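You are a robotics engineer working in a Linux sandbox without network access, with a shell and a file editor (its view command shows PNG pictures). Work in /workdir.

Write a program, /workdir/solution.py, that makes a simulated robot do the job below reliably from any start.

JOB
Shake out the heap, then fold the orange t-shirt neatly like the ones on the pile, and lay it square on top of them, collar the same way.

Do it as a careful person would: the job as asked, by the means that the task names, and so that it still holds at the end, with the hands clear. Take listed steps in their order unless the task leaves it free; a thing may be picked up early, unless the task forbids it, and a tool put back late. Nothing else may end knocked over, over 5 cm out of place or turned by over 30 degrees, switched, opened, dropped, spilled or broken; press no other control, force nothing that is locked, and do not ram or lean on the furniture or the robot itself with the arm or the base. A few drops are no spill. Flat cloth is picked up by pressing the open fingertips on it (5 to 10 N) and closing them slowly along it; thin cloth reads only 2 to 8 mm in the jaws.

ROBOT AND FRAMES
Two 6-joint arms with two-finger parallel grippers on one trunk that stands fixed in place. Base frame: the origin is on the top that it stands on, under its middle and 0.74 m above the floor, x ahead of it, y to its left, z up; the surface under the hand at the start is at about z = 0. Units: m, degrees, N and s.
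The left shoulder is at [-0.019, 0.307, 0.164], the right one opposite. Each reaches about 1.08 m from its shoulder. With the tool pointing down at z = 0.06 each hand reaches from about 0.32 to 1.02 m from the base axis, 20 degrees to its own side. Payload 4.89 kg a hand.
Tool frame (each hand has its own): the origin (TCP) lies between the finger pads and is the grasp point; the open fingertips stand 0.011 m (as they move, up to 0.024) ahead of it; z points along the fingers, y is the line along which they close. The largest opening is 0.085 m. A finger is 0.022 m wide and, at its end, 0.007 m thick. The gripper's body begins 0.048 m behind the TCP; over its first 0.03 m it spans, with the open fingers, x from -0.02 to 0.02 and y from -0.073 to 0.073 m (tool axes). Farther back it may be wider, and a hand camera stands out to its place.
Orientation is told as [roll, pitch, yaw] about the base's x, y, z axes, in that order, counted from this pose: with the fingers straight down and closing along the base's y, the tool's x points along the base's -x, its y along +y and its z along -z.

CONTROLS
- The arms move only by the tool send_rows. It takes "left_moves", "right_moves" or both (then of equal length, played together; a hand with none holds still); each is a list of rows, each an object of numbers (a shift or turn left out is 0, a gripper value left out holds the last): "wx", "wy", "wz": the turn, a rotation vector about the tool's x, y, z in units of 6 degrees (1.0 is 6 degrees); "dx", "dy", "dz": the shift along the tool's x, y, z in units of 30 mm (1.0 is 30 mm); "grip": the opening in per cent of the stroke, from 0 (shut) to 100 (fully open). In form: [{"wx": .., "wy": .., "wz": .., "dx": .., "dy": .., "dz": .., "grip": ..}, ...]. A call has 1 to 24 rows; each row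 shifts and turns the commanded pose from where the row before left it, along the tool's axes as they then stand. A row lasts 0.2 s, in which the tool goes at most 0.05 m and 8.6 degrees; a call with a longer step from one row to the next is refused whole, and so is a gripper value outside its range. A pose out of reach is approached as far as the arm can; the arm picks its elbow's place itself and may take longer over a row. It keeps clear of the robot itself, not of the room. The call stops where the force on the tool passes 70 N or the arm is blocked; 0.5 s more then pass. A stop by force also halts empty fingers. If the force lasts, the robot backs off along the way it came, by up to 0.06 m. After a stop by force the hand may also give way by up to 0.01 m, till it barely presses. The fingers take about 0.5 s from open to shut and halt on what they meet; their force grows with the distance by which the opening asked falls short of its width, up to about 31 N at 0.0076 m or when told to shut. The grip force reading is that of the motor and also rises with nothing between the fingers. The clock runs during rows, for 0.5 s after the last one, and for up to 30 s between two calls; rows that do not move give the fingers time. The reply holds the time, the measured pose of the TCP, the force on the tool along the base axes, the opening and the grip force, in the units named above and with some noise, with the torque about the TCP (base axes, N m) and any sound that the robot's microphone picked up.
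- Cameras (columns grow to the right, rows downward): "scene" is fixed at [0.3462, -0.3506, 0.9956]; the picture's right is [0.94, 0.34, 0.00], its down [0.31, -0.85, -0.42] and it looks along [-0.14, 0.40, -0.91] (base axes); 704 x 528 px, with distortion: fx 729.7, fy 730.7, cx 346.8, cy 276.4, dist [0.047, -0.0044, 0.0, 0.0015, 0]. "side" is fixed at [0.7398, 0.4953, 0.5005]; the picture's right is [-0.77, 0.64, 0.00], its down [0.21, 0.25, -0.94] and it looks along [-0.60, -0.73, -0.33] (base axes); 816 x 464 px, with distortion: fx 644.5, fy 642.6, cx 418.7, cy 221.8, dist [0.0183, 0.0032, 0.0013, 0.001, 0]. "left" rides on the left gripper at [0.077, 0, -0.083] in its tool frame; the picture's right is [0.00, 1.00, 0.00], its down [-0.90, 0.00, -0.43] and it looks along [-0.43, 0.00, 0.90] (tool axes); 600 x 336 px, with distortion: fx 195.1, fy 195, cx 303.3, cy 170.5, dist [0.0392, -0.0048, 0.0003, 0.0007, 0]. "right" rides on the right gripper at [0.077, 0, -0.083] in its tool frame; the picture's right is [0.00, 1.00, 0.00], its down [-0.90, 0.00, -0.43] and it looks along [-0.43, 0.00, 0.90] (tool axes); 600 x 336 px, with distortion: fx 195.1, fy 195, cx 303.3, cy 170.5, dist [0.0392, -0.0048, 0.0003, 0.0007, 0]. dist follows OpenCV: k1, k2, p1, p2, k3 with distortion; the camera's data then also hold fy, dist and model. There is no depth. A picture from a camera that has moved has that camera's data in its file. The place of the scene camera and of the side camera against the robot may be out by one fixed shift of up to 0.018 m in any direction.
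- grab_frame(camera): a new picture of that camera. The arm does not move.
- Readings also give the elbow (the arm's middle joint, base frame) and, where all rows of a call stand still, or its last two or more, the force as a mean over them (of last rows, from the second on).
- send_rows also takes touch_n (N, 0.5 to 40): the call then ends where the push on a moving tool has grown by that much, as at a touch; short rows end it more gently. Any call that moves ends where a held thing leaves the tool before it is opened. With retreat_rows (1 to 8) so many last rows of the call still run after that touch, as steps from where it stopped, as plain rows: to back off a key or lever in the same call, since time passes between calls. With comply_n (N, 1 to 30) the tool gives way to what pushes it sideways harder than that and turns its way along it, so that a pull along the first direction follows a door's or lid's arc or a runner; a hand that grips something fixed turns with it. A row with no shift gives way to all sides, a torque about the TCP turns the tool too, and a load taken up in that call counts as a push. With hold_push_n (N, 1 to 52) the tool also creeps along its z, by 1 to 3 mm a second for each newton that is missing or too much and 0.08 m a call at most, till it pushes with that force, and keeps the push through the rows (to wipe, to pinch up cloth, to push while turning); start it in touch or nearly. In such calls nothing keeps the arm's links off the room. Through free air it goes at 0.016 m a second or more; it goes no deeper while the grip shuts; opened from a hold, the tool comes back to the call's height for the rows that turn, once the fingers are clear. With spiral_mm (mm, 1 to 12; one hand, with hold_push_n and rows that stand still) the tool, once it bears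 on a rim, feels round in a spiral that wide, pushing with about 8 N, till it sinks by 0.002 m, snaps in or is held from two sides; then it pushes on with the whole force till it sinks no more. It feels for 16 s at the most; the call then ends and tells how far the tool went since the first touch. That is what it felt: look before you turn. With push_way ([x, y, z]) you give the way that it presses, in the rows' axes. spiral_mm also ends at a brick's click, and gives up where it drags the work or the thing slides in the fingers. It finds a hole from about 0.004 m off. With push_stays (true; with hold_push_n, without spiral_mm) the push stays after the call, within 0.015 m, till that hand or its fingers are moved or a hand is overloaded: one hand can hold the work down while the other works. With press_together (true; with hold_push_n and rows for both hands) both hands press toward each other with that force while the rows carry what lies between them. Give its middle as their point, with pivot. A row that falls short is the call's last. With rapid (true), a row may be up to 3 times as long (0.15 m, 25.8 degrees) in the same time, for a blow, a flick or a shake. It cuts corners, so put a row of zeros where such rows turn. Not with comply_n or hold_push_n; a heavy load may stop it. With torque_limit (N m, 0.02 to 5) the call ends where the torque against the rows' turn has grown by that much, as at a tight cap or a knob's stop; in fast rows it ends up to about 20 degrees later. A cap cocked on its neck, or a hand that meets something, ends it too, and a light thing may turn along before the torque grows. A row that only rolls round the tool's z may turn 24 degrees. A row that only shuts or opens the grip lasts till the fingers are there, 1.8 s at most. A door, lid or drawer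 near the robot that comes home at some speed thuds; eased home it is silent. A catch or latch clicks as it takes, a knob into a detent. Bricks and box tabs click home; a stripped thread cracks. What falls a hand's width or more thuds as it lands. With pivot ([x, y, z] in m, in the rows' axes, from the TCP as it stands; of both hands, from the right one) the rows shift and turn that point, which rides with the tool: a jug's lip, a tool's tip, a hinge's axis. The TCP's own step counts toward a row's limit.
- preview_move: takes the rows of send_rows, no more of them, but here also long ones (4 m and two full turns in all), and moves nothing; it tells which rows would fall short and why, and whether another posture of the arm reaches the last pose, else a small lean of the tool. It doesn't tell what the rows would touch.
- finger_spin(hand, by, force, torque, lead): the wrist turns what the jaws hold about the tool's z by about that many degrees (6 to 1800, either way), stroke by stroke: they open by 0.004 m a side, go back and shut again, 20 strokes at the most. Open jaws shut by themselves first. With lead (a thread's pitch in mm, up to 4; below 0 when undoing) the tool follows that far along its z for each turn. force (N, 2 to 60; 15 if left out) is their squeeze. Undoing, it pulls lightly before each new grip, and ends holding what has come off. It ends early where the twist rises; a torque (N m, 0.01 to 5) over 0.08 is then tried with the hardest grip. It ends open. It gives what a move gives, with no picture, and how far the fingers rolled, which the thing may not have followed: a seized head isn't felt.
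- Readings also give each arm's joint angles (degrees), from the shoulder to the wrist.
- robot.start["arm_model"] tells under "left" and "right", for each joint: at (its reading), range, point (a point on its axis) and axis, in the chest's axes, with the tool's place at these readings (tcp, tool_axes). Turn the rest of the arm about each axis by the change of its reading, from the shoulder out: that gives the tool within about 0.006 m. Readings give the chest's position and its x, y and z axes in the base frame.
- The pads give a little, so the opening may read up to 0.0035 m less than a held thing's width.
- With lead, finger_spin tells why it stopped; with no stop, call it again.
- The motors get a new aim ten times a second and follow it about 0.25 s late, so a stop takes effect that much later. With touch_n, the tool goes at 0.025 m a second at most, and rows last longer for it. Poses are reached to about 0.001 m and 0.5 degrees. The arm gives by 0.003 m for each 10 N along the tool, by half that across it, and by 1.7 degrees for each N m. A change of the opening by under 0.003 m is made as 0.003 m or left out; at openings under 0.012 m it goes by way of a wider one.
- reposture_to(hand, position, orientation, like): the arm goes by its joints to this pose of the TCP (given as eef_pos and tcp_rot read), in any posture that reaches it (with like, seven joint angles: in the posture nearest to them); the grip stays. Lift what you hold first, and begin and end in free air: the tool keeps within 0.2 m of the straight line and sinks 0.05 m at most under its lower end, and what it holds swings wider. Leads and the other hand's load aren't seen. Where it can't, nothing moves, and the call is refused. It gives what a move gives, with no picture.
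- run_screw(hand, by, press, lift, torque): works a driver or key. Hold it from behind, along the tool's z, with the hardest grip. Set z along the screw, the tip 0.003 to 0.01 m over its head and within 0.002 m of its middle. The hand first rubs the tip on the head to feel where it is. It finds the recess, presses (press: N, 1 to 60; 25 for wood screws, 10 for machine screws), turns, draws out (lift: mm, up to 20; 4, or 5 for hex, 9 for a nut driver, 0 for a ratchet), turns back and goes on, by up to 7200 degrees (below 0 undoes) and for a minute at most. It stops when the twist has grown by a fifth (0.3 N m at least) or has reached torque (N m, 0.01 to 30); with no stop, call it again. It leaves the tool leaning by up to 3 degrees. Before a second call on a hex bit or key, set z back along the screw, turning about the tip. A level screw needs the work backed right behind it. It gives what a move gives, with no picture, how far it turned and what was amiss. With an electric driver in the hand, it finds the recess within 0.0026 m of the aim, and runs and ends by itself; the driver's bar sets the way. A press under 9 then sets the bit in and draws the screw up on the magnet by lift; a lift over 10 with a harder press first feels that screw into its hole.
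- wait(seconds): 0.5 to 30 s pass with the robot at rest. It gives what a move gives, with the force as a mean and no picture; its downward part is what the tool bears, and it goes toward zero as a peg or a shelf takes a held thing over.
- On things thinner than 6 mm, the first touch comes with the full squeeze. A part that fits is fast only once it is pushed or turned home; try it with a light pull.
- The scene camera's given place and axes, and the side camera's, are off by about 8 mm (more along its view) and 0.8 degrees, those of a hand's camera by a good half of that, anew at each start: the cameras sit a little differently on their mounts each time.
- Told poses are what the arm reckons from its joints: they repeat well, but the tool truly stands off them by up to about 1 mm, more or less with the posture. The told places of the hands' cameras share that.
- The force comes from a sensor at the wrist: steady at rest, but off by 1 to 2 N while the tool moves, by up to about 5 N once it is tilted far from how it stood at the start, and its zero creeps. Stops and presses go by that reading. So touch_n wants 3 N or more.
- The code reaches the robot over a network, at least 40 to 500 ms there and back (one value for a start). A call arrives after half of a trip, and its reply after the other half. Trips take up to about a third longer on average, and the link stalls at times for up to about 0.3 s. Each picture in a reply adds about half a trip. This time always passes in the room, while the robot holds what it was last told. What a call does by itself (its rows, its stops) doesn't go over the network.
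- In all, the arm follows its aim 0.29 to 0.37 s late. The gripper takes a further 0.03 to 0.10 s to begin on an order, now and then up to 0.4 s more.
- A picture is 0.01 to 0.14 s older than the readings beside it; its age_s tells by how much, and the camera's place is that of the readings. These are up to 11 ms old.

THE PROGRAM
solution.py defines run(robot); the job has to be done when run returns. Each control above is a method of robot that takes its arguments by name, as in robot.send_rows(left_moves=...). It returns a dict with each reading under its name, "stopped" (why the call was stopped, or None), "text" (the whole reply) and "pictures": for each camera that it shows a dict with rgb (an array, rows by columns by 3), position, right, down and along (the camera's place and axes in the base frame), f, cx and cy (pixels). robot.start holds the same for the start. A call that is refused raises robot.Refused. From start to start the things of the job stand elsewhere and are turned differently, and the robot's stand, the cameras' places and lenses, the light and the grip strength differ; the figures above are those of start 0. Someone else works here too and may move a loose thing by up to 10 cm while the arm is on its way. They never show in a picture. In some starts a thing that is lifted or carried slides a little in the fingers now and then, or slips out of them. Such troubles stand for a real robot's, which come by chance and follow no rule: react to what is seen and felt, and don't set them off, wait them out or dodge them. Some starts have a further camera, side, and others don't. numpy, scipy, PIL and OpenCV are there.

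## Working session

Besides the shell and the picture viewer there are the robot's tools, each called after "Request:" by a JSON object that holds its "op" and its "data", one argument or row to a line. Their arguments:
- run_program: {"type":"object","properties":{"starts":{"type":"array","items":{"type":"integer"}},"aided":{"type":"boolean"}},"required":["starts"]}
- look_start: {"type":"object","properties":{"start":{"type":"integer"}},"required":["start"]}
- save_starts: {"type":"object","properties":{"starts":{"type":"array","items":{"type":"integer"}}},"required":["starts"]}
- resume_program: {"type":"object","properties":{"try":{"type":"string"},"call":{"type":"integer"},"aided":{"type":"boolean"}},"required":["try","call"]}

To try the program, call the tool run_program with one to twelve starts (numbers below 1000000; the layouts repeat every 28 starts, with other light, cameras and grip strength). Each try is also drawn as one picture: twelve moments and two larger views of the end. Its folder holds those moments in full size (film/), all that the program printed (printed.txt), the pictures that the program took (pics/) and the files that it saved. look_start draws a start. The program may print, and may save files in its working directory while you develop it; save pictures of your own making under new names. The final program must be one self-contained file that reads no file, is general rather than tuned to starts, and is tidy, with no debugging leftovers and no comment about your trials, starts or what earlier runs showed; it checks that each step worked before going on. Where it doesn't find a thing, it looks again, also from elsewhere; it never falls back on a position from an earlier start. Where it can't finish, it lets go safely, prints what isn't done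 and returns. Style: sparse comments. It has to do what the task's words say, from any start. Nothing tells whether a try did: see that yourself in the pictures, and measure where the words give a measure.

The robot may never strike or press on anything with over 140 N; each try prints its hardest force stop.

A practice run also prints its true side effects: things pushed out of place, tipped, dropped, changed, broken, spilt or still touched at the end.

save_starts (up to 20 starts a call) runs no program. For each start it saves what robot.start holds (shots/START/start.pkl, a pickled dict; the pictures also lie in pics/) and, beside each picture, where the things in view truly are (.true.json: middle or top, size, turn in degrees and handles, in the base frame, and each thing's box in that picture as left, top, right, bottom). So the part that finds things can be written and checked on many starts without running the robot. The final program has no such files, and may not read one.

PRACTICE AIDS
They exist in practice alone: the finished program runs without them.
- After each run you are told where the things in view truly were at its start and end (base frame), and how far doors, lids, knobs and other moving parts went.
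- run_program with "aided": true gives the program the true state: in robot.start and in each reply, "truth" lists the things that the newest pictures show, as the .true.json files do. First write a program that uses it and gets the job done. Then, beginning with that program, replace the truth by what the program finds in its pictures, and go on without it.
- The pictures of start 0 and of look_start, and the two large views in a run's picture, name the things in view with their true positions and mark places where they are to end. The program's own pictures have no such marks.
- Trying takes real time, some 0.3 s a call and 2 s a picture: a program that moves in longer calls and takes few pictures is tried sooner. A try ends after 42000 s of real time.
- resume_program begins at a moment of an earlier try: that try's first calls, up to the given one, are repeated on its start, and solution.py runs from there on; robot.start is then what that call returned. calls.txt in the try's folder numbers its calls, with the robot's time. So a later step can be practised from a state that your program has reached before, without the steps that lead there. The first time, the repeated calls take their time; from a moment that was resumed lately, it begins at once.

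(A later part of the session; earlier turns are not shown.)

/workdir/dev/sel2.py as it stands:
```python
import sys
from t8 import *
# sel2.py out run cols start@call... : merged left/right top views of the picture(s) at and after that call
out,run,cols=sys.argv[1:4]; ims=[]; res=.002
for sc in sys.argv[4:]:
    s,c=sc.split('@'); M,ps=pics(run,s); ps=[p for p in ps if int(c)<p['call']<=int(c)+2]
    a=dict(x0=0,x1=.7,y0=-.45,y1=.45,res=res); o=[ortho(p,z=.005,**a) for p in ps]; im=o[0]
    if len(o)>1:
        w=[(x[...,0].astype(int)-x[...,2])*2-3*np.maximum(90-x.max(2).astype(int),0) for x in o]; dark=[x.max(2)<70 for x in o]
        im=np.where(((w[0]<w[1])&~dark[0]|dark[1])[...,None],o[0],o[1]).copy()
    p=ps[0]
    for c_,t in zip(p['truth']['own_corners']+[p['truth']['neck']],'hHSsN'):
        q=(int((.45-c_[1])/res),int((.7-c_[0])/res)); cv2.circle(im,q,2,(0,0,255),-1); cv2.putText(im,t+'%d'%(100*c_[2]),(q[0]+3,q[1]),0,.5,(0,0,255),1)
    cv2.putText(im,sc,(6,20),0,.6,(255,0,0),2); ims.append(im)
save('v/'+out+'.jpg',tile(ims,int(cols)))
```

```bash
cd /workdir && cut -c1-200 runs/008_start10/log.txt | grep -v '^      T' | head -130
```

```text
layout 10 None
== survey
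  1 send5 rapid t=1.9 r=2  |l 0.360 0.200 0.450 F-0.1,0.1,-0.2 o85.0 |r 0.360 -0.200 0.450 F-0.4,0.5,-0.6 o85.0
  2 grab_frame left
  3 grab_frame right
  4 send8 rapid t=6.2 r=8  |l 0.420 0.500 0.380 F0.3,-0.2,0.2 o85.0 |r 0.536 -0.291 0.399 F-0.4,0.9,-0.3 o85.0
  5 grab_frame right
  6 send2 rapid t=7.6 r=10  |l 0.420 0.500 0.380 F-0.2,-0.1,-0.1 o85.0 |r 0.377 -0.316 0.398 F0.1,0.7,-0.3 o85.0
  7 grab_frame right
  8 send10 rapid t=11.7 r=14  |l 0.420 0.499 0.380 F0.3,-0.3,-0.4 o85.0 |r 0.553 -0.395 0.400 F-0.3,0.4,-0.3 o85.0
  9 grab_frame right
edge 45.5 0.498 top 0.03350712291430835 bias [ 0.00093395 -0.00238466  0.00024502] pile [ 0.54774    -0.34340963  0.        ] 43.49502491656722 [0.34837311 0.27187481] mark (np.float64(0.0073415706468
== get_hold
 10 send11 rapid t=16.7 r=21  |l 0.233 -0.096 0.401 F0.0,0.5,1.0 o85.0 |r 0.420 -0.500 0.379 F0.0,0.9,-0.7 o85.0
 11 grab_frame left
 12 send7 rapid t=19.3 r=39  |l 0.181 0.069 0.022 F-1.3,0.2,5.3 o71.0 |r 0.420 -0.500 0.379 F0.5,0.3,-0.2 o85.0
 13 send7 hold_ t=22.8 r=147  |l 0.183 0.070 0.030 F0.1,-2.5,7.6 o8.2 |r 0.420 -0.500 0.379 F0.3,0.1,-0.3 o85.0
== take_tip
 14 send13 rapid t=26.6 r=235  |l 0.327 0.009 0.699 F1.6,-2.3,-2.2 o7.4 |r 0.421 -0.500 0.379 F-0.3,0.3,-0.9 o85.0
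 15 send14 rapid t=30.1 r=300  |l 0.191 -0.180 0.791 F2.0,-3.5,-3.0 o7.4 |r 0.420 -0.500 0.379 F-0.2,1.1,-0.2 o85.0
 16 send13 t=33.5 r=365  |l 0.453 0.169 0.383 F-0.3,0.3,-0.1 o7.0 |r 0.421 -0.500 0.379 F-0.2,1.0,-0.4 o85.0
 17 send14 rapid t=37.0 r=434  |l 0.631 0.426 0.221 F-0.5,0.0,-0.4 o7.0 |r 0.315 -0.021 0.399 F-0.2,0.9,-0.9 o85.0
 18 grab_frame right
 19 send7 rapid t=39.6 r=481  |l 0.631 0.425 0.221 F-0.5,0.6,-0.2 o7.0 |r 0.289 -0.087 0.028 F0.5,-0.4,3.2 o45.2
 20 send7 hold_ t=43.1 r=551  |l 0.631 0.425 0.221 F-0.2,0.5,-0.6 o7.0 |r 0.289 -0.087 0.029 F-0.1,1.1,7.8 o3.5
== spread
 21 send14 rapid t=46.8 r=625  |l 0.393 0.339 0.620 F0.2,-1.1,-0.9 o7.0 |r 0.395 -0.308 0.616 F0.5,1.4,-0.5 o3.1
 22 send3 t=48.2 r=649  |l 0.392 0.356 0.621 F1.0,-3.0,-1.1 o7.0 |r 0.395 -0.325 0.617 F0.8,2.5,-0.5 o3.1
 23 send12 rapid t=51.5 r=711  |l 0.392 0.337 0.619 F0.5,-0.5,-1.3 o7.0 |r 0.391 -0.306 0.619 F0.4,1.0,-0.3 o3.1
 24 send13 t=54.8 r=775  |l 0.569 0.334 0.325 F-0.5,-1.0,-0.1 o7.0 |r 0.565 -0.304 0.326 F0.3,1.2,-1.1 o3.1
 25 grab_frame left
 26 grab_frame right
 27 send7 t=57.6 r=838  |l 0.568 0.315 0.250 F0.1,0.4,0.0 o7.0 |r 0.465 -0.154 0.100 F0.4,-0.2,-0.6 o3.1
 28 send3 t=59.4 r=875  |l 0.568 0.315 0.250 F0.1,0.0,0.4 o7.0 |r 0.465 -0.155 0.100 F0.2,-0.3,-0.7 o60.5
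 29 send7 rapid t=61.7 r=923  |l 0.568 0.314 0.250 F-0.3,-0.2,0.4 o7.0 |r 0.321 0.063 0.400 F0.6,1.0,-0.2 o85.0
 30 grab_frame right
 31 send6 rapid t=64.0 r=970  |l 0.569 0.315 0.250 F-0.8,-0.3,0.1 o7.0 |r 0.372 -0.065 0.025 F-0.1,0.7,0.0 o55.4
 32 send7 hold_ t=67.7 r=1050  |l 0.569 0.315 0.250 F-0.8,-0.3,0.4 o7.0 |r 0.373 -0.064 0.027 F1.8,0.8,6.3 o3.5
 33 send13 rapid t=71.2 r=1128  |l 0.391 0.258 0.620 F0.1,-0.1,-0.7 o7.0 |r 0.396 -0.226 0.616 F0.2,0.9,-0.6 o3.5
 34 send3 t=72.6 r=1159  |l 0.391 0.276 0.619 F0.1,-0.9,-0.7 o7.0 |r 0.396 -0.242 0.616 F0.9,1.0,-1.0 o3.5
 35 send3 t=73.9 r=1186  |l 0.391 0.292 0.620 F0.9,-0.9,-1.2 o7.0 |r 0.396 -0.260 0.616 F0.7,0.8,-0.3 o3.5
 36 send3 t=75.3 r=1214  |l 0.390 0.310 0.619 F0.2,-1.7,-0.7 o7.0 |r 0.396 -0.278 0.616 F0.7,2.5,-0.4 o3.5
 37 send12 rapid t=78.6 r=1285  |l 0.391 0.290 0.620 F0.3,-1.0,-1.1 o7.0 |r 0.391 -0.258 0.620 F0.3,0.8,-0.9 o3.5
 38 send13 t=82.1 r=1367  |l 0.565 0.286 0.325 F-0.7,-0.7,0.0 o7.0 |r 0.566 -0.255 0.325 F0.7,1.7,-0.7 o3.5
 39 grab_frame left
 40 grab_frame right
 41 send7 t=85.0 r=1478  |l 0.484 0.146 0.100 F0.1,0.5,0.4 o7.0 |r 0.485 -0.113 0.101 F0.5,0.3,0.0 o3.5
 42 send3 t=86.7 r=1527  |l 0.484 0.146 0.101 F0.1,0.6,0.4 o59.7 |r 0.484 -0.113 0.101 F0.7,0.2,0.1 o60.1
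== take_hem
 43 send13 rapid t=90.3 r=1606  |l 0.322 -0.030 0.401 F-0.1,0.1,1.2 o85.0 |r 0.421 -0.499 0.382 F0.7,0.8,-0.6 o60.1
 44 grab_frame left
 45 send8 rapid t=93.0 r=1626  |l 0.391 0.272 0.025 F0.0,0.5,0.7 o55.4 |r 0.353 -0.141 0.025 F0.2,0.9,0.5 o55.0
 46 send7 hold_ t=101.1 r=1962  |l 0.391 0.272 0.026 F0.3,-0.4,6.0 o3.9 |r 0.354 -0.141 0.027 F1.3,0.8,7.2 o6.2
== lay_flat
 47 send12 rapid t=105.0 r=2110  |l 0.189 0.167 0.685 F0.9,-0.3,-0.9 o3.5 |r 0.444 -0.153 0.681 F0.5,-0.1,-0.7 o5.9
 48 send13 rapid t=108.3 r=2204  |l 0.166 0.150 0.749 F0.7,-0.7,-1.2 o3.5 |r 0.451 -0.151 0.746 F0.9,-0.5,-0.1 o5.1
 49 send24 t=113.9 r=2376  |l 0.572 0.553 0.082 F-0.6,-0.2,0.5 o3.5 |r 0.850 0.252 0.075 F0.7,-0.7,0.1 o5.1
 50 grab_frame scene
 51 send13 rapid t=118.2 r=2512  |l 0.180 0.163 0.727 F0.4,-0.9,-1.2 o3.5 |r 0.467 -0.139 0.725 F0.0,-0.1,-0.5 o5.1
 52 send6 t=120.2 r=2571  |l 0.059 0.032 0.604 F0.3,0.1,-0.2 o3.5 |r 0.351 -0.254 0.603 F0.6,0.5,-0.5 o5.1
 53 send20 t=125.0 r=2689  |l 0.431 0.406 -0.038 F-0.3,0.0,0.6 o3.5 |r 0.716 0.115 -0.043 F0.6,0.5,-0.4 o5.1
 54 send3 t=126.9 r=2728  |l 0.431 0.406 -0.039 F-0.9,0.3,0.2 o49.5 |r 0.715 0.115 -0.043 F0.7,0.5,-0.6 o49.5
== halve
 55 send13 rapid t=131.4 r=2754  |l 0.420 0.500 0.380 F0.1,0.6,0.1 o49.5 |r 0.385 0.087 0.401 F0.6,0.5,-1.0 o85.0
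 56 grab_frame right
flat 0.21 (np.float64(0.2341014196450531), np.float64(-0.025773914935522092)) 50.894375467921975 {1: (np.float64(0.24356875), np.float64(-0.096875)), -1: (np.float64(0.23671874999999998), np.float64(0
 57 send7 rapid t=135.2 r=2767  |l 0.318 0.262 0.026 F-0.7,-0.4,0.4 o55.8 |r 0.613 0.008 0.024 F0.3,1.0,0.4 o55.4
 58 send7 hold_ t=143.2 r=2913  |l 0.319 0.262 0.027 F1.3,0.0,5.3 o3.9 |r 0.613 0.009 0.027 F0.8,1.3,7.3 o4.3
 59 send8 rapid t=146.1 r=2965  |l 0.296 0.242 0.447 F0.3,-0.1,-1.1 o3.9 |r 0.590 -0.019 0.446 F1.2,0.4,-0.4 o3.9
 60 send17 rapid t=150.2 r=3051  |l 0.474 0.273 0.409 F-1.2,-0.6,0.0 o3.9 |r 0.102 0.137 0.408 F1.0,0.4,-0.9 o3.9
 61 send13 t=154.2 r=3133  |l 0.590 -0.049 0.031 F-0.9,1.8,4.4 o3.5 |r 0.224 -0.183 0.030 F-0.1,2.0,3.6 o4.3
 62 send3 t=156.6 r=3187  |l 0.589 -0.049 0.030 F-0.4,-0.1,0.2 o40.6 |r 0.225 -0.183 0.031 F0.8,0.6,0.1 o40.2
== track_pile
 63 send18 rapid t=161.0 r=3209  |l 0.420 0.502 0.378 F0.4,-0.4,0.1 o40.6 |r 0.600 -0.331 0.398 F-0.3,1.1,-1.6 o85.0
 64 grab_frame right
== stack
 65 send5 rapid t=165.0 r=3213  |l 0.420 0.502 0.377 F-0.2,0.1,0.6 o40.6 |r 0.350 0.064 0.399 F0.4,1.2,-0.8 o85.0
 66 grab_frame right
half 0.21 (np.float64(0.18441147255254858), np.float64(-0.0019003277177713942)) 2.0036541669006454 (np.float64(0.1855), np.float64(-0.05))
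limit 6.591949208711867e-17
 67 send9 rapid t=168.8 r=3226  |l 0.197 0.079 0.026 F-0.3,0.7,2.5 o55.8 |r 0.281 -0.157 0.025 F-0.2,0.4,2.6 o55.4
 68 send7 hold_ t=177.4 r=3444  |l 0.197 0.078 0.029 F0.9,1.1,7.0 o6.6 |r 0.281 -0.157 0.029 F0.8,2.1,7.8 o7.0
 69 send14 rapid t=182.2 r=3571  |l 0.270 0.110 0.576 F-0.1,-0.8,-1.8 o6.2 |r 0.349 -0.134 0.576 F1.3,-0.3,-0.4 o6.6
 70 send12 t=185.3 r=3643  |l 0.547 -0.208 0.578 F1.0,-2.2,-2.0 o5.9 |r 0.374 -0.392 0.582 F0.7,0.9,-0.6 o6.6
 71 send11 t=188.3 r=3708  |l 0.704 -0.378 0.320 F2.3,-2.8,-1.8 o5.9 |r 0.547 -0.573 0.340 F0.3,1.3,-1.2 o6.2
 72 send17 t=192.4 r=3819  |l 0.524 -0.190 0.085 F0.3,-0.4,0.4 o5.1 |r 0.348 -0.357 0.086 F0.9,0.0,0.4 o6.2
 73 send3 t=194.2 r=3867  |l 0.525 -0.190 0.085 F-0.1,0.2,0.0 o40.2 |r 0.348 -0.358 0.086 F0.2,0.5,-0.2 o40.6
== check
 74 send16 rapid t=198.4 r=3902  |l 0.421 0.501 0.378 F-0.1,0.2,0.1 o40.2 |r 0.602 -0.336 0.399 F0.2,0.8,-0.7 o85.0
 75 grab_frame right
check 0.21787018 (np.float64(-0.00639973900499956), np.float64(0.0145773018629214)) 0.3353740454063754 0
 76 grab_frame side
 77 grab_frame scene
END [{'name': 'orange t-shirt', 'centre': [0.526, -0.357, 0.051], 'corners': [[0.321, -0.356, 0.057], [0.502, -0.564, 0.083], [0.742, -0.358, 0.053], [0.537, -0.14, 0.052]], 'top_z': 0.087, 'own_corne
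```

```bash
cd /workdir && python3 dev/chain.py 008 0,3,8,10,15,18,19,20,22,23,25
```

```text
0 take_t[S2/-]@17 spread[S2/h1+s5]@26 !! the shirt is not in view [' spread[S2/h1+s5]@26 take_t[S2/-]@35 spread[S2/h1]@45 spread[S2/-]@50 spread[S2/s1]@60 lay_fl[H2/h2]@71 !! the shirt does not lie with take_t[-/S7]@88 spread[h2/S6]@97 spread[h2/-]@102 spread[h2/s0]@111 spread[h2/-]@116 spread[h2/S19]@124 !! the shirt did not open out  spread[h2/S19]@124 take_t[-/S18]@133 spread[h2/S20]@140 spread[h2/-]@145 spread[h2/S22]@153 spread[h2/S23]@153 !! the shirt is not in view [' spread[h2/S22]@153

3 take_t[S1/-]@17 spread[S1/h0]@25 spread[S1/-]@30 spread[S1/s1]@40 lay_fl[H3/h2]@51 flat 0.21 half 0.19 !! the half fold did not come  take_t[S21/-]@78 !! the shirt is not in view [' take_t[S21/-]@78 !! the shirt is not in view [' take_t[S21/-]@85 !! the shirt is not in view [' take_t[S21/-]@92

8 take_t[S1/-]@17 spread[S1/s0]@25 lay_fl[H2/h2]@36 !! the shirt does not lie with take_t[-/S1]@53 spread[h1/S1]@61 spread[h1/-]@66 spread[h1/s]@73 spread[h1/-]@78 spread[h1/S2]@86 !! the shirt did not open out  spread[h1/S2]@86 take_t[-/S2]@95 spread[h0/S2]@103 spread[-/S2]@108 spread[s1/S2]@115 lay_fl[h3/H2]@126 !! the shirt does not lie with take_t[-/s4]@143 spread[H0/s3]@151 spread[-/s3]@156 spread[S0/s3]@166 lay_fl[H1/h3]@177 flat 0.14 half 0.18 check 0.2

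10 take_t[S1/-]@17 spread[S1/h0]@24 spread[S1/-]@29 spread[S1/s1]@38 lay_fl[H2/h2]@49 flat 0.21 half 0.21 check 0.2

15 take_t[S0/-]@17 spread[S1/h1]@24 spread[S1/-]@29 spread[S0/s1]@39 lay_fl[H3/h3]@51 flat 0.2  half 0.2  check 0.2

18 take_t[S1/-]@17 spread[S1/h1]@26 spread[S1/-]@31 spread[S1/s1]@41 spread[S1/-]@46 spread[S1/h1]@55 !! the shirt is not in view [' spread[S1/h1]@55 take_t[S1/-]@64 spread[S1/h0]@74 spread[S1/-]@79 spread[S1/s1]@89 lay_fl[H2/h2]@100 !! the shirt does not lie with take_t[-/S1]@117 spread[s0/S2]@124 lay_fl[h1/H2]@135 !! the shirt does not lie with !! no way round ['get_hold

19 take_t[S1/-]@17 spread[S1/s1]@25 lay_fl[H2/h3]@36 !! the shirt does not lie with !! no way round ['get_hold !! no way round ['get_hold !! no way round ['get_hold

20 take_t[S1/-]@17 spread[S1/h1]@27 spread[S1/-]@32 spread[S1/s1]@42 lay_fl[H1/h1]@53 !! the shirt does not lie with take_t[-/s]@70 spread[h1/S4]@80 spread[-/S4]@85 spread[s1/S4]@94 lay_fl[h0/H2]@105 !! the shirt does not lie with take_t[-/s2]@122 spread[H1/s2]@130 spread[H1/-]@135 spread[H1/s5]@142 spread[H1/s6]@142 spread[H1/-]@147 spread[H1/s0]@156 !! the shirt did not open out  spread[H1/s0]@156 take_t[-/s0]@165 spread[H1/s0]@172 spread[H1/-]@177 spread[H1/s3]@185 spread[H1/-]@190 spread[H1/s2]@198 !! the shirt is not in view [' spread[H1/s2]@198

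22 take_t[S1/-]@17 spread[S1/s1]@27 lay_fl[H2/h3]@38 !! the shirt does not lie with take_t[-/S0]@55 spread[h4/S0]@63 spread[-/S1]@68 spread[s0/S0]@78 lay_fl[h2/H2]@89 !! the shirt does not lie with take_t[-/s2]@106 spread[H3/s2]@114 spread[-/s2]@119 spread[S1/s2]@128 spread[-/s2]@133 spread[H10/s2]@142 !! the shirt is not in view [' spread[H10/s2]@142 take_t[-/s2]@151 spread[H0/s2]@160 spread[-/s2]@165 spread[S1/s2]@175 spread[-/s2]@180 spread[H1/s2]@188 !! the shirt is not in view [' spread[H1/s2]@188

23 take_t[S1/-]@17 spread[S1/h1]@28 spread[S2/-]@33 spread[S2/s1]@44 spread[S2/-]@49 spread[S2/h1]@59 !! the shirt is not in view [' spread[S2/h1]@59 take_t[S1/-]@68 spread[S2/h2]@77 spread[S2/-]@82 spread[S2/s1]@92 lay_fl[H1/h3]@103 !! the shirt does not lie with take_t[-/S4]@120 spread[h1/S4]@127 spread[-/s]@132 spread[s0/S4]@141 lay_fl[h1/H1]@152 !! the shirt does not lie with !! no way round ['get_hold

25 take_t[S0/-]@17 spread[S0/h1]@27 spread[S0/-]@32 spread[S0/s1]@42 spread[S0/-]@47 spread[S1/h1]@56 spread[S0/h1]@56 !! the shirt is not in view [' spread[S0/h1]@56 take_t[S0/-]@65 spread[S0/h0]@74 spread[S0/-]@79 spread[S0/s0]@89 spread[S0/-]@94 spread[S0/h5]@104 !! the shirt did not open out  spread[S0/h5]@104 take_t[-/h5]@113 spread[S1/h5]@121 spread[S1/-]@126 spread[S1/s0]@136 lay_fl[H3/h2]@147 !! the shirt does not lie with take_t[-/S1]@164 spread[h0/S1]@172 spread[-/S1]@177 spread[s0/S1]@186 spread[-/S1]@191 spread[h3/S1]@199 !! the shirt is not in view [' spread[h3/S1]@199
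```

```bash
cd /workdir && cat dev/u.py dev/show.py; sed -n 1,200p dev_007/p_job.py | sed -n '/def take_tip/,/def read_flat/p'
```

```text
import pickle,json,numpy as np,cv2,glob,os
def project(p,P):
    P=np.asarray(P,float); d=P-np.asarray(p['position'])
    z=d@np.asarray(p['along']); zz=np.where(z>1e-3,z,1e-3)
    x=d@np.asarray(p['right'])/zz; y=d@np.asarray(p['down'])/zz
    k1,k2,p1,p2,k3=p['dist']; r2=x*x+y*y
    ok=(z>1e-3)&(r2<4.0)
    f=1+k1*r2+k2*r2*r2+k3*r2**3
    u=(x*f+2*p1*x*y+p2*(r2+2*x*x))*p['f']+p['cx']; v=(y*f+p1*(r2+2*y*y)+2*p2*x*y)*p['fy']+p['cy']
    return np.where(ok,u,-1e4),np.where(ok,v,-1e4)
def ortho(p,x0=-0.6,x1=1.1,y0=-1.0,y1=1.0,res=0.003,z=0):
    xs=np.arange(x1,x0,-res); ys=np.arange(y1,y0,-res)
    X,Y=np.meshgrid(xs,ys,indexing='ij')
    u,v=project(p,np.stack([X,Y,X*0+z],-1))
    return cv2.remap(p['rgb'],u.astype('f4'),v.astype('f4'),cv2.INTER_LINEAR)
def grid(im,x0=-0.6,x1=1.1,y0=-1.0,y1=1.0,res=0.003):
    im=im.copy()
    for x in np.arange(-1,1.3,.2):
        r=int((x1-x)/res); cv2.line(im,(0,r),(im.shape[1],r),(0,200,0),1); cv2.putText(im,'%.1f'%x,(2,r-2),0,.4,(255,255,0))
    for y in np.arange(-1.2,1.3,.2):
        c=int((y1-y)/res); cv2.line(im,(c,0),(c,im.shape[0]),(0,200,0),1); cv2.putText(im,'%.1f'%y,(c+2,12),0,.4,(255,255,0))
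    return im
def loadpic(f):
    p=json.load(open(f[:-4]+'.json')); p['rgb']=cv2.imread(f)[...,::-1].copy()
    for k in ['position','right','down','along','dist']: p[k]=np.array(p[k],float)
    return p
def save(f,im): cv2.imwrite(f,im[...,::-1])
def tile(ims,n):
    h=max(i.shape[0] for i in ims); w=max(i.shape[1] for i in ims)
    o=np.zeros((h*((len(ims)+n-1)//n),w*n,3),np.uint8)
    for k,i in enumerate(ims): o[k//n*h:k//n*h+i.shape[0],k%n*w:k%n*w+i.shape[1]]=i
    return o
import sys
from u import *
# show.py out ncols scale files...
out,n,sc=sys.argv[1],int(sys.argv[2]),float(sys.argv[3]); ims=[]
for f in sys.argv[4:]:
    im=cv2.imread(f)[...,::-1]; k=sc*336/im.shape[0] if sc>0 else -sc
    im=cv2.resize(im,None,fx=k,fy=k,interpolation=cv2.INTER_AREA if k<1 else cv2.INTER_CUBIC)
    t=f.split('/'); cv2.putText(im,(t[1].split('_')[-1] if len(t)>2 else '')+' '+t[-1][:-4],(4,16),0,.5,(255,255,0),1); ims.append(im)
save('v/'+out+'.jpg',tile(ims,n))
    def take_tip(self, hand):
        """Let the shirt hang from one hand, trail it on the table, and pinch its end with the other."""
        rig, other = self.rig, OTHER[hand]
        way = Frame(self.middle, 55 * rig.arm[hand].side)
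        rig.carry({hand: at(rig.tip(hand), 0.13)}, {hand: way(-0.02, 0, 0.82)}, speed=0.4)
        rig.shake((hand,))
        rig.carry({hand: way(-0.16, 0, 0.76)}, {hand: way(0.36, 0, 0.24)}, {hand: way(0.45, 0, 0.22)}, speed=0.3)
        chart = self.chart(rig.view(other, way(-0.1), avoid=capsules((way(-0.1), rig.tip(hand), 0.07))))
        tip, out = extreme(self.shirt([chart], way.box(-0.4, 0.4, -0.25, 0.25)), np.linalg.norm(GRID - rig.tip(hand)[:2], axis=2))
        rig.pinch({other: (tip - 0.018 * out, out)})

    def hem_corners(self, charts):
        """The near corners of the shirt as (left, right), if a straight hem runs between them."""
        patch = self.shirt(charts, Frame(self.middle, 0).box(-0.25, 0.12, -0.36, 0.36))
        x, y = GRID[..., 0], GRID[..., 1]
        left, right = (extreme(patch, side * y - x)[0] for side in (1, -1))
        hem = Frame((left + right) / 2, bearing(left - right) - 90)
        half = np.linalg.norm(left - right) / 2
        filled = patch[hem.box(0.015, 0.07, -half, half)].mean() if half > 0.05 else 0
        straight = hem.local(GRID[patch])[0].min() > -0.045
        return (left, right) if 0.2 < half < 0.27 and abs(hem.angle) < 18 and filled > 0.85 and straight else None

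    def spread(self):
        """From corner to corner, till the shirt hangs by its sleeves and its hem can be laid out."""
        rig, bench = self.rig, Frame(self.middle, 0)
        for _ in range(4):
            rig.lift(HANDS, 0.1)
            rig.bring(bench, min(rig.span()[1], 0.66), (0.05, 0.6), speed=0.35)
            width = rig.stretch() - 0.04
            rig.bring(bench, width, (0.05, 0.6))
            rig.shake(HANDS)
            rig.bring(bench, width, (-0.1, 0.535), (0.1, 0.345), (0.22, 0.305))
            charts = [self.chart(rig.photo(h)) for h in HANDS]
            if self.hem_corners(charts):
                rig.bring(bench, 0.3, (0.16, 0.18))
                rig.bring(bench, 0.26, (0.14, 0.08))
                return rig.release(HANDS, 0.06)
            region = bench.box(-0.25, 0.12, -0.36, 0.36)
            corner = extreme(self.shirt(charts, region), -GRID[..., 0])[0]
            hand = min(HANDS, key=lambda h: np.linalg.norm(rig.tip(h) - corner))
            side = rig.arm[hand].side
            rig.carry({hand: bench(0.12, 0.17 * side, 0.08), OTHER[hand]: bench(0.22, -0.3 * side, 0.23)})
            rig.release((hand,), 0.06)
            patch = self.shirt([self.chart(rig.view(hand, bench(-0.05)))], region)
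            tip, out = extreme(patch, -GRID @ unit([1, -0.25 * side]))
            rig.pinch({hand: (tip - 0.022 * out, out)})
        raise Failed("the shirt did not open out")

    def take_hem(self):
        rig = self.rig
        rig.park(self.near)
        corners = self.hem_corners([self.chart(rig.view(OTHER[self.near], self.middle - [0.05, 0, 0]))])
        if corners is None:
            raise Failed("the hem does not lie straight")
        hem = Frame(corners[1], bearing(corners[0] - corners[1]) - 90)
        rig.pinch({"left": (corners[0] + 0.016 * hem.ahead - 0.022 * hem.left, hem.ahead),
                   "right": (hem(0.016, 0.022), hem.ahead)})

    def lay_flat(self):
        """Lay the shirt out from its hem, collar first, and let the hem hang over the table's edge."""
        rig, edge = self.rig, self.edge
        beside = -self.table.local(self.pile(*np.array([[1, 1, -1, -1], [1, -1, 1, -1]]) * self.size[:, None] / 2))[1].max()
        lane = Frame(self.table(0, -np.clip(beside - 0.265, 0.17, 0.235)), self.table.angle)
        width = min(rig.span()[1], 0.43) - 0.005
        rig.lift(HANDS, 0.1)
        rig.bring(lane, width, (0.22, 0.73), speed=0.35)
        rig.shake(HANDS)
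        rig.settle()
        land = max(edge - 0.41, 0.075)
        tuck = land - (edge - 0.41)
        rig.bring(lane, width, (land, 0.7), (land - 0.01, 0.63 - tuck), (land + 0.24, 0.42 - tuck), (edge + 0.2, 0.1))
        rig.settle()
        rig.floor = -0.2
        rig.bring(lane, width, (edge + 0.1, P["drop"]), speed=0.2)
        rig.release(HANDS, 0.05, 0.15 - P["drop"])
        rig.floor = 0.0
        rig.park(OTHER[self.near])
        return lane, self.chart(rig.view(self.near, lane(edge - 0.17)))

    # -- folding

    def read_flat(self, lane, chart):
```

```bash
cd /workdir && python3 dev/sel2.py a 008 5 0@60 3@40 8@25 10@38 15@39 18@41 18@89 19@25 20@42 22@27 22@128 22@175 23@44 25@42 25@89 && for s in 18 23 25 0 19; do echo "-- $s"; awk '/== spread/{f=1} /== take_hem/{f=0} /!!/{f=0} f' runs/008_start$s/log.txt | grep -E 'send3 t|send[0-9]+ rapid' | head -14 | cut -c1-130; done
```

```text
-- 18
 21 send14 rapid t=48.5 r=639  |l 0.356 0.256 0.621 F0.7,-0.7,-1.3 o5.5 |r 0.360 -0.304 0.619 F-0.8,1.2,-1.0 o3.7
 22 send3 t=50.0 r=667  |l 0.357 0.274 0.621 F0.7,-1.7,-1.1 o5.5 |r 0.359 -0.321 0.618 F-0.2,1.2,-0.4 o3.7
 23 send3 t=51.5 r=697  |l 0.357 0.291 0.620 F0.4,-1.5,-0.9 o5.5 |r 0.359 -0.339 0.619 F-0.2,1.4,-0.7 o3.7
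 24 send3 t=52.9 r=728  |l 0.357 0.308 0.620 F0.1,-2.1,-0.2 o5.5 |r 0.360 -0.356 0.618 F-0.6,2.1,-0.1 o3.7
 25 send12 rapid t=56.4 r=797  |l 0.355 0.289 0.619 F0.1,-1.1,-1.6 o5.5 |r 0.359 -0.340 0.620 F-0.3,1.0,-0.9 o3.7
 30 send3 t=65.0 r=965  |l 0.529 0.274 0.251 F0.7,-0.2,-1.2 o5.5 |r 0.431 -0.194 0.101 F-1.9,0.5,-0.2 o60.0
 31 send7 rapid t=67.3 r=1009  |l 0.529 0.274 0.251 F0.7,-0.5,-1.2 o5.5 |r 0.284 0.022 0.400 F-1.0,0.5,-1.0 o84.9
 33 send6 rapid t=69.8 r=1058  |l 0.529 0.274 0.251 F0.6,0.1,-1.2 o5.5 |r 0.306 -0.090 0.025 F-0.5,0.1,1.0 o54.7
 35 send13 rapid t=81.7 r=1303  |l 0.354 0.218 0.619 F0.4,-0.8,-1.7 o5.5 |r 0.356 -0.266 0.617 F-0.5,0.9,-0.1 o3.7
 36 send3 t=83.2 r=1334  |l 0.354 0.235 0.619 F1.0,-1.4,-1.5 o5.5 |r 0.356 -0.283 0.617 F0.3,1.7,-0.3 o3.7
 37 send3 t=84.7 r=1387  |l 0.354 0.253 0.619 F0.7,-1.3,-1.2 o5.5 |r 0.356 -0.301 0.617 F0.0,1.5,0.0 o3.7
 38 send3 t=86.2 r=1439  |l 0.354 0.270 0.619 F0.3,-1.9,-1.0 o5.5 |r 0.357 -0.318 0.618 F-0.1,1.4,0.3 o3.7
 39 send3 t=87.7 r=1488  |l 0.354 0.287 0.619 F0.7,-3.3,-1.1 o5.5 |r 0.357 -0.336 0.617 F-0.3,2.2,0.3 o3.7
 40 send12 rapid t=91.1 r=1621  |l 0.355 0.267 0.619 F0.5,-1.0,-2.0 o5.5 |r 0.355 -0.319 0.619 F-0.2,1.2,0.0 o3.7
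-- 23
 21 send14 rapid t=63.3 r=901  |l 0.353 0.256 0.620 F1.6,-0.1,-1.1 o6.4 |r 0.359 -0.306 0.618 F-0.9,0.3,-0.5 o3.2
 22 send3 t=65.0 r=929  |l 0.352 0.273 0.619 F1.5,-0.9,-1.1 o6.4 |r 0.359 -0.324 0.619 F-1.1,0.8,-0.8 o3.2
 23 send3 t=66.7 r=955  |l 0.352 0.291 0.619 F0.8,-1.2,-0.8 o6.4 |r 0.359 -0.341 0.618 F0.3,0.7,-1.0 o3.2
 24 send3 t=68.3 r=980  |l 0.352 0.308 0.620 F1.3,-0.3,-1.1 o6.4 |r 0.359 -0.358 0.619 F-0.2,1.0,-0.3 o3.2
 25 send3 t=70.0 r=1007  |l 0.353 0.325 0.619 F0.6,-1.8,-0.8 o6.4 |r 0.359 -0.376 0.618 F-0.2,0.7,-0.9 o3.2
 26 send3 t=71.7 r=1036  |l 0.353 0.343 0.619 F0.7,-3.2,-1.5 o6.4 |r 0.359 -0.393 0.618 F-0.3,3.0,-0.4 o3.2
 27 send12 rapid t=75.4 r=1097  |l 0.352 0.321 0.620 F1.5,-1.2,-1.2 o6.4 |r 0.357 -0.377 0.620 F-0.3,1.0,-0.7 o3.2
 32 send3 t=85.1 r=1268  |l 0.528 0.272 0.251 F0.3,0.8,-0.3 o6.4 |r 0.431 -0.196 0.100 F-0.8,-0.9,-0.2 o60.8
 33 send7 rapid t=87.8 r=1315  |l 0.528 0.272 0.251 F0.3,1.0,-0.4 o6.4 |r 0.282 0.019 0.400 F-1.0,-1.5,-0.1 o85.2
 35 send6 rapid t=90.8 r=1383  |l 0.528 0.272 0.251 F0.7,1.1,-0.4 o6.4 |r 0.333 -0.095 0.024 F-0.4,-0.3,0.5 o55.2
 37 send13 rapid t=103.0 r=1851  |l 0.353 0.210 0.619 F1.0,-0.7,-0.9 o6.4 |r 0.357 -0.263 0.618 F-0.2,1.1,-0.8 o3.6
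 38 send3 t=104.7 r=1906  |l 0.353 0.227 0.620 F0.8,-1.2,-0.9 o6.4 |r 0.357 -0.280 0.618 F0.0,1.7,-0.5 o3.6
 39 send3 t=106.4 r=1969  |l 0.353 0.245 0.619 F0.4,-1.4,-0.5 o6.4 |r 0.357 -0.298 0.618 F0.6,1.9,-0.8 o3.6
 40 send3 t=108.0 r=2029  |l 0.353 0.262 0.619 F0.6,-0.8,-0.8 o6.4 |r 0.357 -0.314 0.618 F-0.1,1.4,-0.6 o3.6
-- 25
 21 send14 rapid t=56.8 r=877  |l 0.351 0.240 0.619 F-0.3,-0.2,-0.7 o6.8 |r 0.358 -0.295 0.617 F0.1,0.5,-1.3 o3.0
 22 send3 t=58.4 r=910  |l 0.351 0.257 0.619 F-0.6,-0.8,-0.3 o6.8 |r 0.358 -0.312 0.618 F0.2,1.4,-1.7 o3.0
 23 send3 t=60.0 r=941  |l 0.352 0.275 0.619 F-1.0,-0.9,-0.7 o6.8 |r 0.358 -0.330 0.618 F0.4,0.2,-1.1 o3.0
 24 send3 t=61.5 r=972  |l 0.352 0.293 0.619 F-0.6,-1.1,-0.7 o6.8 |r 0.358 -0.347 0.618 F-0.2,1.2,-1.7 o3.0
 25 send3 t=63.1 r=1002  |l 0.352 0.310 0.620 F-0.7,-1.9,-1.0 o6.8 |r 0.358 -0.365 0.617 F0.1,1.8,-0.9 o3.0
 26 send12 rapid t=66.6 r=1074  |l 0.350 0.291 0.619 F-0.9,-0.8,-1.0 o6.8 |r 0.355 -0.348 0.620 F-0.3,0.0,-1.4 o3.0
 31 send3 t=75.5 r=1259  |l 0.525 0.270 0.251 F-0.3,-0.3,-0.3 o6.8 |r 0.428 -0.198 0.100 F0.6,-0.2,-0.7 o60.4
 32 send7 rapid t=78.0 r=1320  |l 0.525 0.270 0.250 F-0.6,0.2,0.0 o6.8 |r 0.278 0.017 0.400 F0.3,-0.2,-1.3 o85.1
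 34 send6 rapid t=80.8 r=1431  |l 0.525 0.270 0.250 F-0.6,0.1,-0.4 o6.8 |r 0.312 -0.099 0.024 F0.4,-0.7,-0.5 o55.1
 36 send13 rapid t=88.5 r=1788  |l 0.351 0.214 0.619 F-0.4,-0.5,-0.9 o6.5 |r 0.353 -0.271 0.617 F-0.1,0.9,-1.2 o3.0
 37 send3 t=90.1 r=1852  |l 0.350 0.232 0.619 F-0.7,-1.1,-1.0 o6.5 |r 0.353 -0.289 0.617 F0.3,1.6,-0.7 o3.0
 38 send3 t=91.6 r=1919  |l 0.351 0.249 0.620 F-0.6,-1.8,-0.9 o6.5 |r 0.353 -0.307 0.617 F0.7,1.1,-1.4 o3.0
 39 send3 t=93.2 r=1987  |l 0.351 0.267 0.619 F-0.1,-1.4,-0.7 o6.5 |r 0.353 -0.324 0.617 F0.5,2.0,-1.5 o3.0
 40 send3 t=94.8 r=2050  |l 0.350 0.284 0.619 F-0.6,-2.1,-0.8 o6.5 |r 0.353 -0.342 0.616 F0.6,2.3,-1.4 o3.0
-- 0
 21 send14 rapid t=52.2 r=830  |l 0.352 0.258 0.621 F0.4,-0.7,-1.4 o6.8 |r 0.358 -0.284 0.619 F0.2,0.7,-0.6 o3.1
 22 send3 t=53.6 r=858  |l 0.353 0.275 0.621 F0.0,-1.2,-0.5 o6.8 |r 0.359 -0.301 0.619 F-0.7,1.3,-0.6 o3.1
 23 send3 t=54.9 r=885  |l 0.353 0.292 0.620 F-0.2,-1.7,-1.1 o6.8 |r 0.359 -0.318 0.620 F0.0,1.9,0.1 o3.1
 24 send3 t=56.3 r=913  |l 0.353 0.310 0.621 F0.0,-1.9,-1.2 o6.8 |r 0.358 -0.336 0.619 F0.2,1.9,-0.4 o3.1
 25 send12 rapid t=59.6 r=978  |l 0.351 0.288 0.619 F-0.1,-0.8,-1.7 o6.8 |r 0.356 -0.320 0.619 F-0.2,1.4,-1.0 o3.1
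 39 send14 rapid t=90.9 r=1870  |l 0.353 0.273 0.620 F0.3,-0.7,-1.0 o6.5 |r 0.356 -0.302 0.619 F-0.3,1.4,-0.8 o3.9
 40 send3 t=92.3 r=1926  |l 0.354 0.290 0.620 F0.0,-1.3,-0.9 o6.5 |r 0.357 -0.320 0.618 F0.0,1.6,-0.3 o3.9
 41 send3 t=93.6 r=1982  |l 0.353 0.307 0.621 F0.0,-1.5,-1.0 o6.5 |r 0.356 -0.337 0.619 F-0.6,1.0,-0.3 o3.9
 42 send3 t=94.9 r=2036  |l 0.354 0.324 0.620 F-0.1,-1.4,-1.1 o6.5 |r 0.357 -0.355 0.618 F-0.2,1.6,-0.3 o3.9
 43 send3 t=96.3 r=2092  |l 0.353 0.342 0.620 F0.1,-3.2,-1.3 o6.5 |r 0.356 -0.372 0.619 F-0.3,2.5,-0.4 o3.9
 44 send12 rapid t=99.9 r=2228  |l 0.352 0.322 0.619 F-0.1,-1.2,-1.4 o6.5 |r 0.356 -0.355 0.620 F-0.2,1.0,0.0 o3.9
 49 send3 t=107.9 r=2569  |l 0.525 0.284 0.250 F0.2,0.3,-0.6 o6.5 |r 0.430 -0.184 0.100 F-0.6,-0.1,0.6 o60.3
 50 send7 rapid t=110.2 r=2639  |l 0.525 0.284 0.250 F0.3,0.1,-0.9 o6.5 |r 0.279 0.029 0.402 F0.2,-0.3,-0.3 o85.3
 52 send6 rapid t=112.4 r=2706  |l 0.525 0.284 0.250 F0.1,0.0,-0.4 o6.5 |r 0.385 -0.088 0.024 F0.0,0.3,0.8 o55.1
-- 19
 21 send14 rapid t=57.9 r=731  |l 0.354 0.274 0.620 F-0.5,-0.2,-1.2 o3.6 |r 0.358 -0.320 0.619 F0.0,0.3,-0.6 o2.4
 22 send3 t=59.4 r=754  |l 0.354 0.291 0.621 F-0.9,-0.9,-1.0 o3.6 |r 0.358 -0.337 0.618 F0.4,1.0,-0.6 o2.4
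 23 send3 t=61.1 r=778  |l 0.354 0.308 0.620 F-0.7,-1.9,-0.3 o3.6 |r 0.358 -0.354 0.618 F0.2,2.1,-0.6 o2.4
 24 send12 rapid t=64.8 r=835  |l 0.353 0.290 0.619 F-1.0,0.0,-0.7 o3.6 |r 0.357 -0.340 0.620 F0.0,0.5,-1.2 o2.4
 29 send3 t=73.8 r=985  |l 0.446 0.104 0.102 F-0.9,-0.2,-0.1 o60.9 |r 0.451 -0.154 0.099 F0.2,0.2,0.9 o60.4
```

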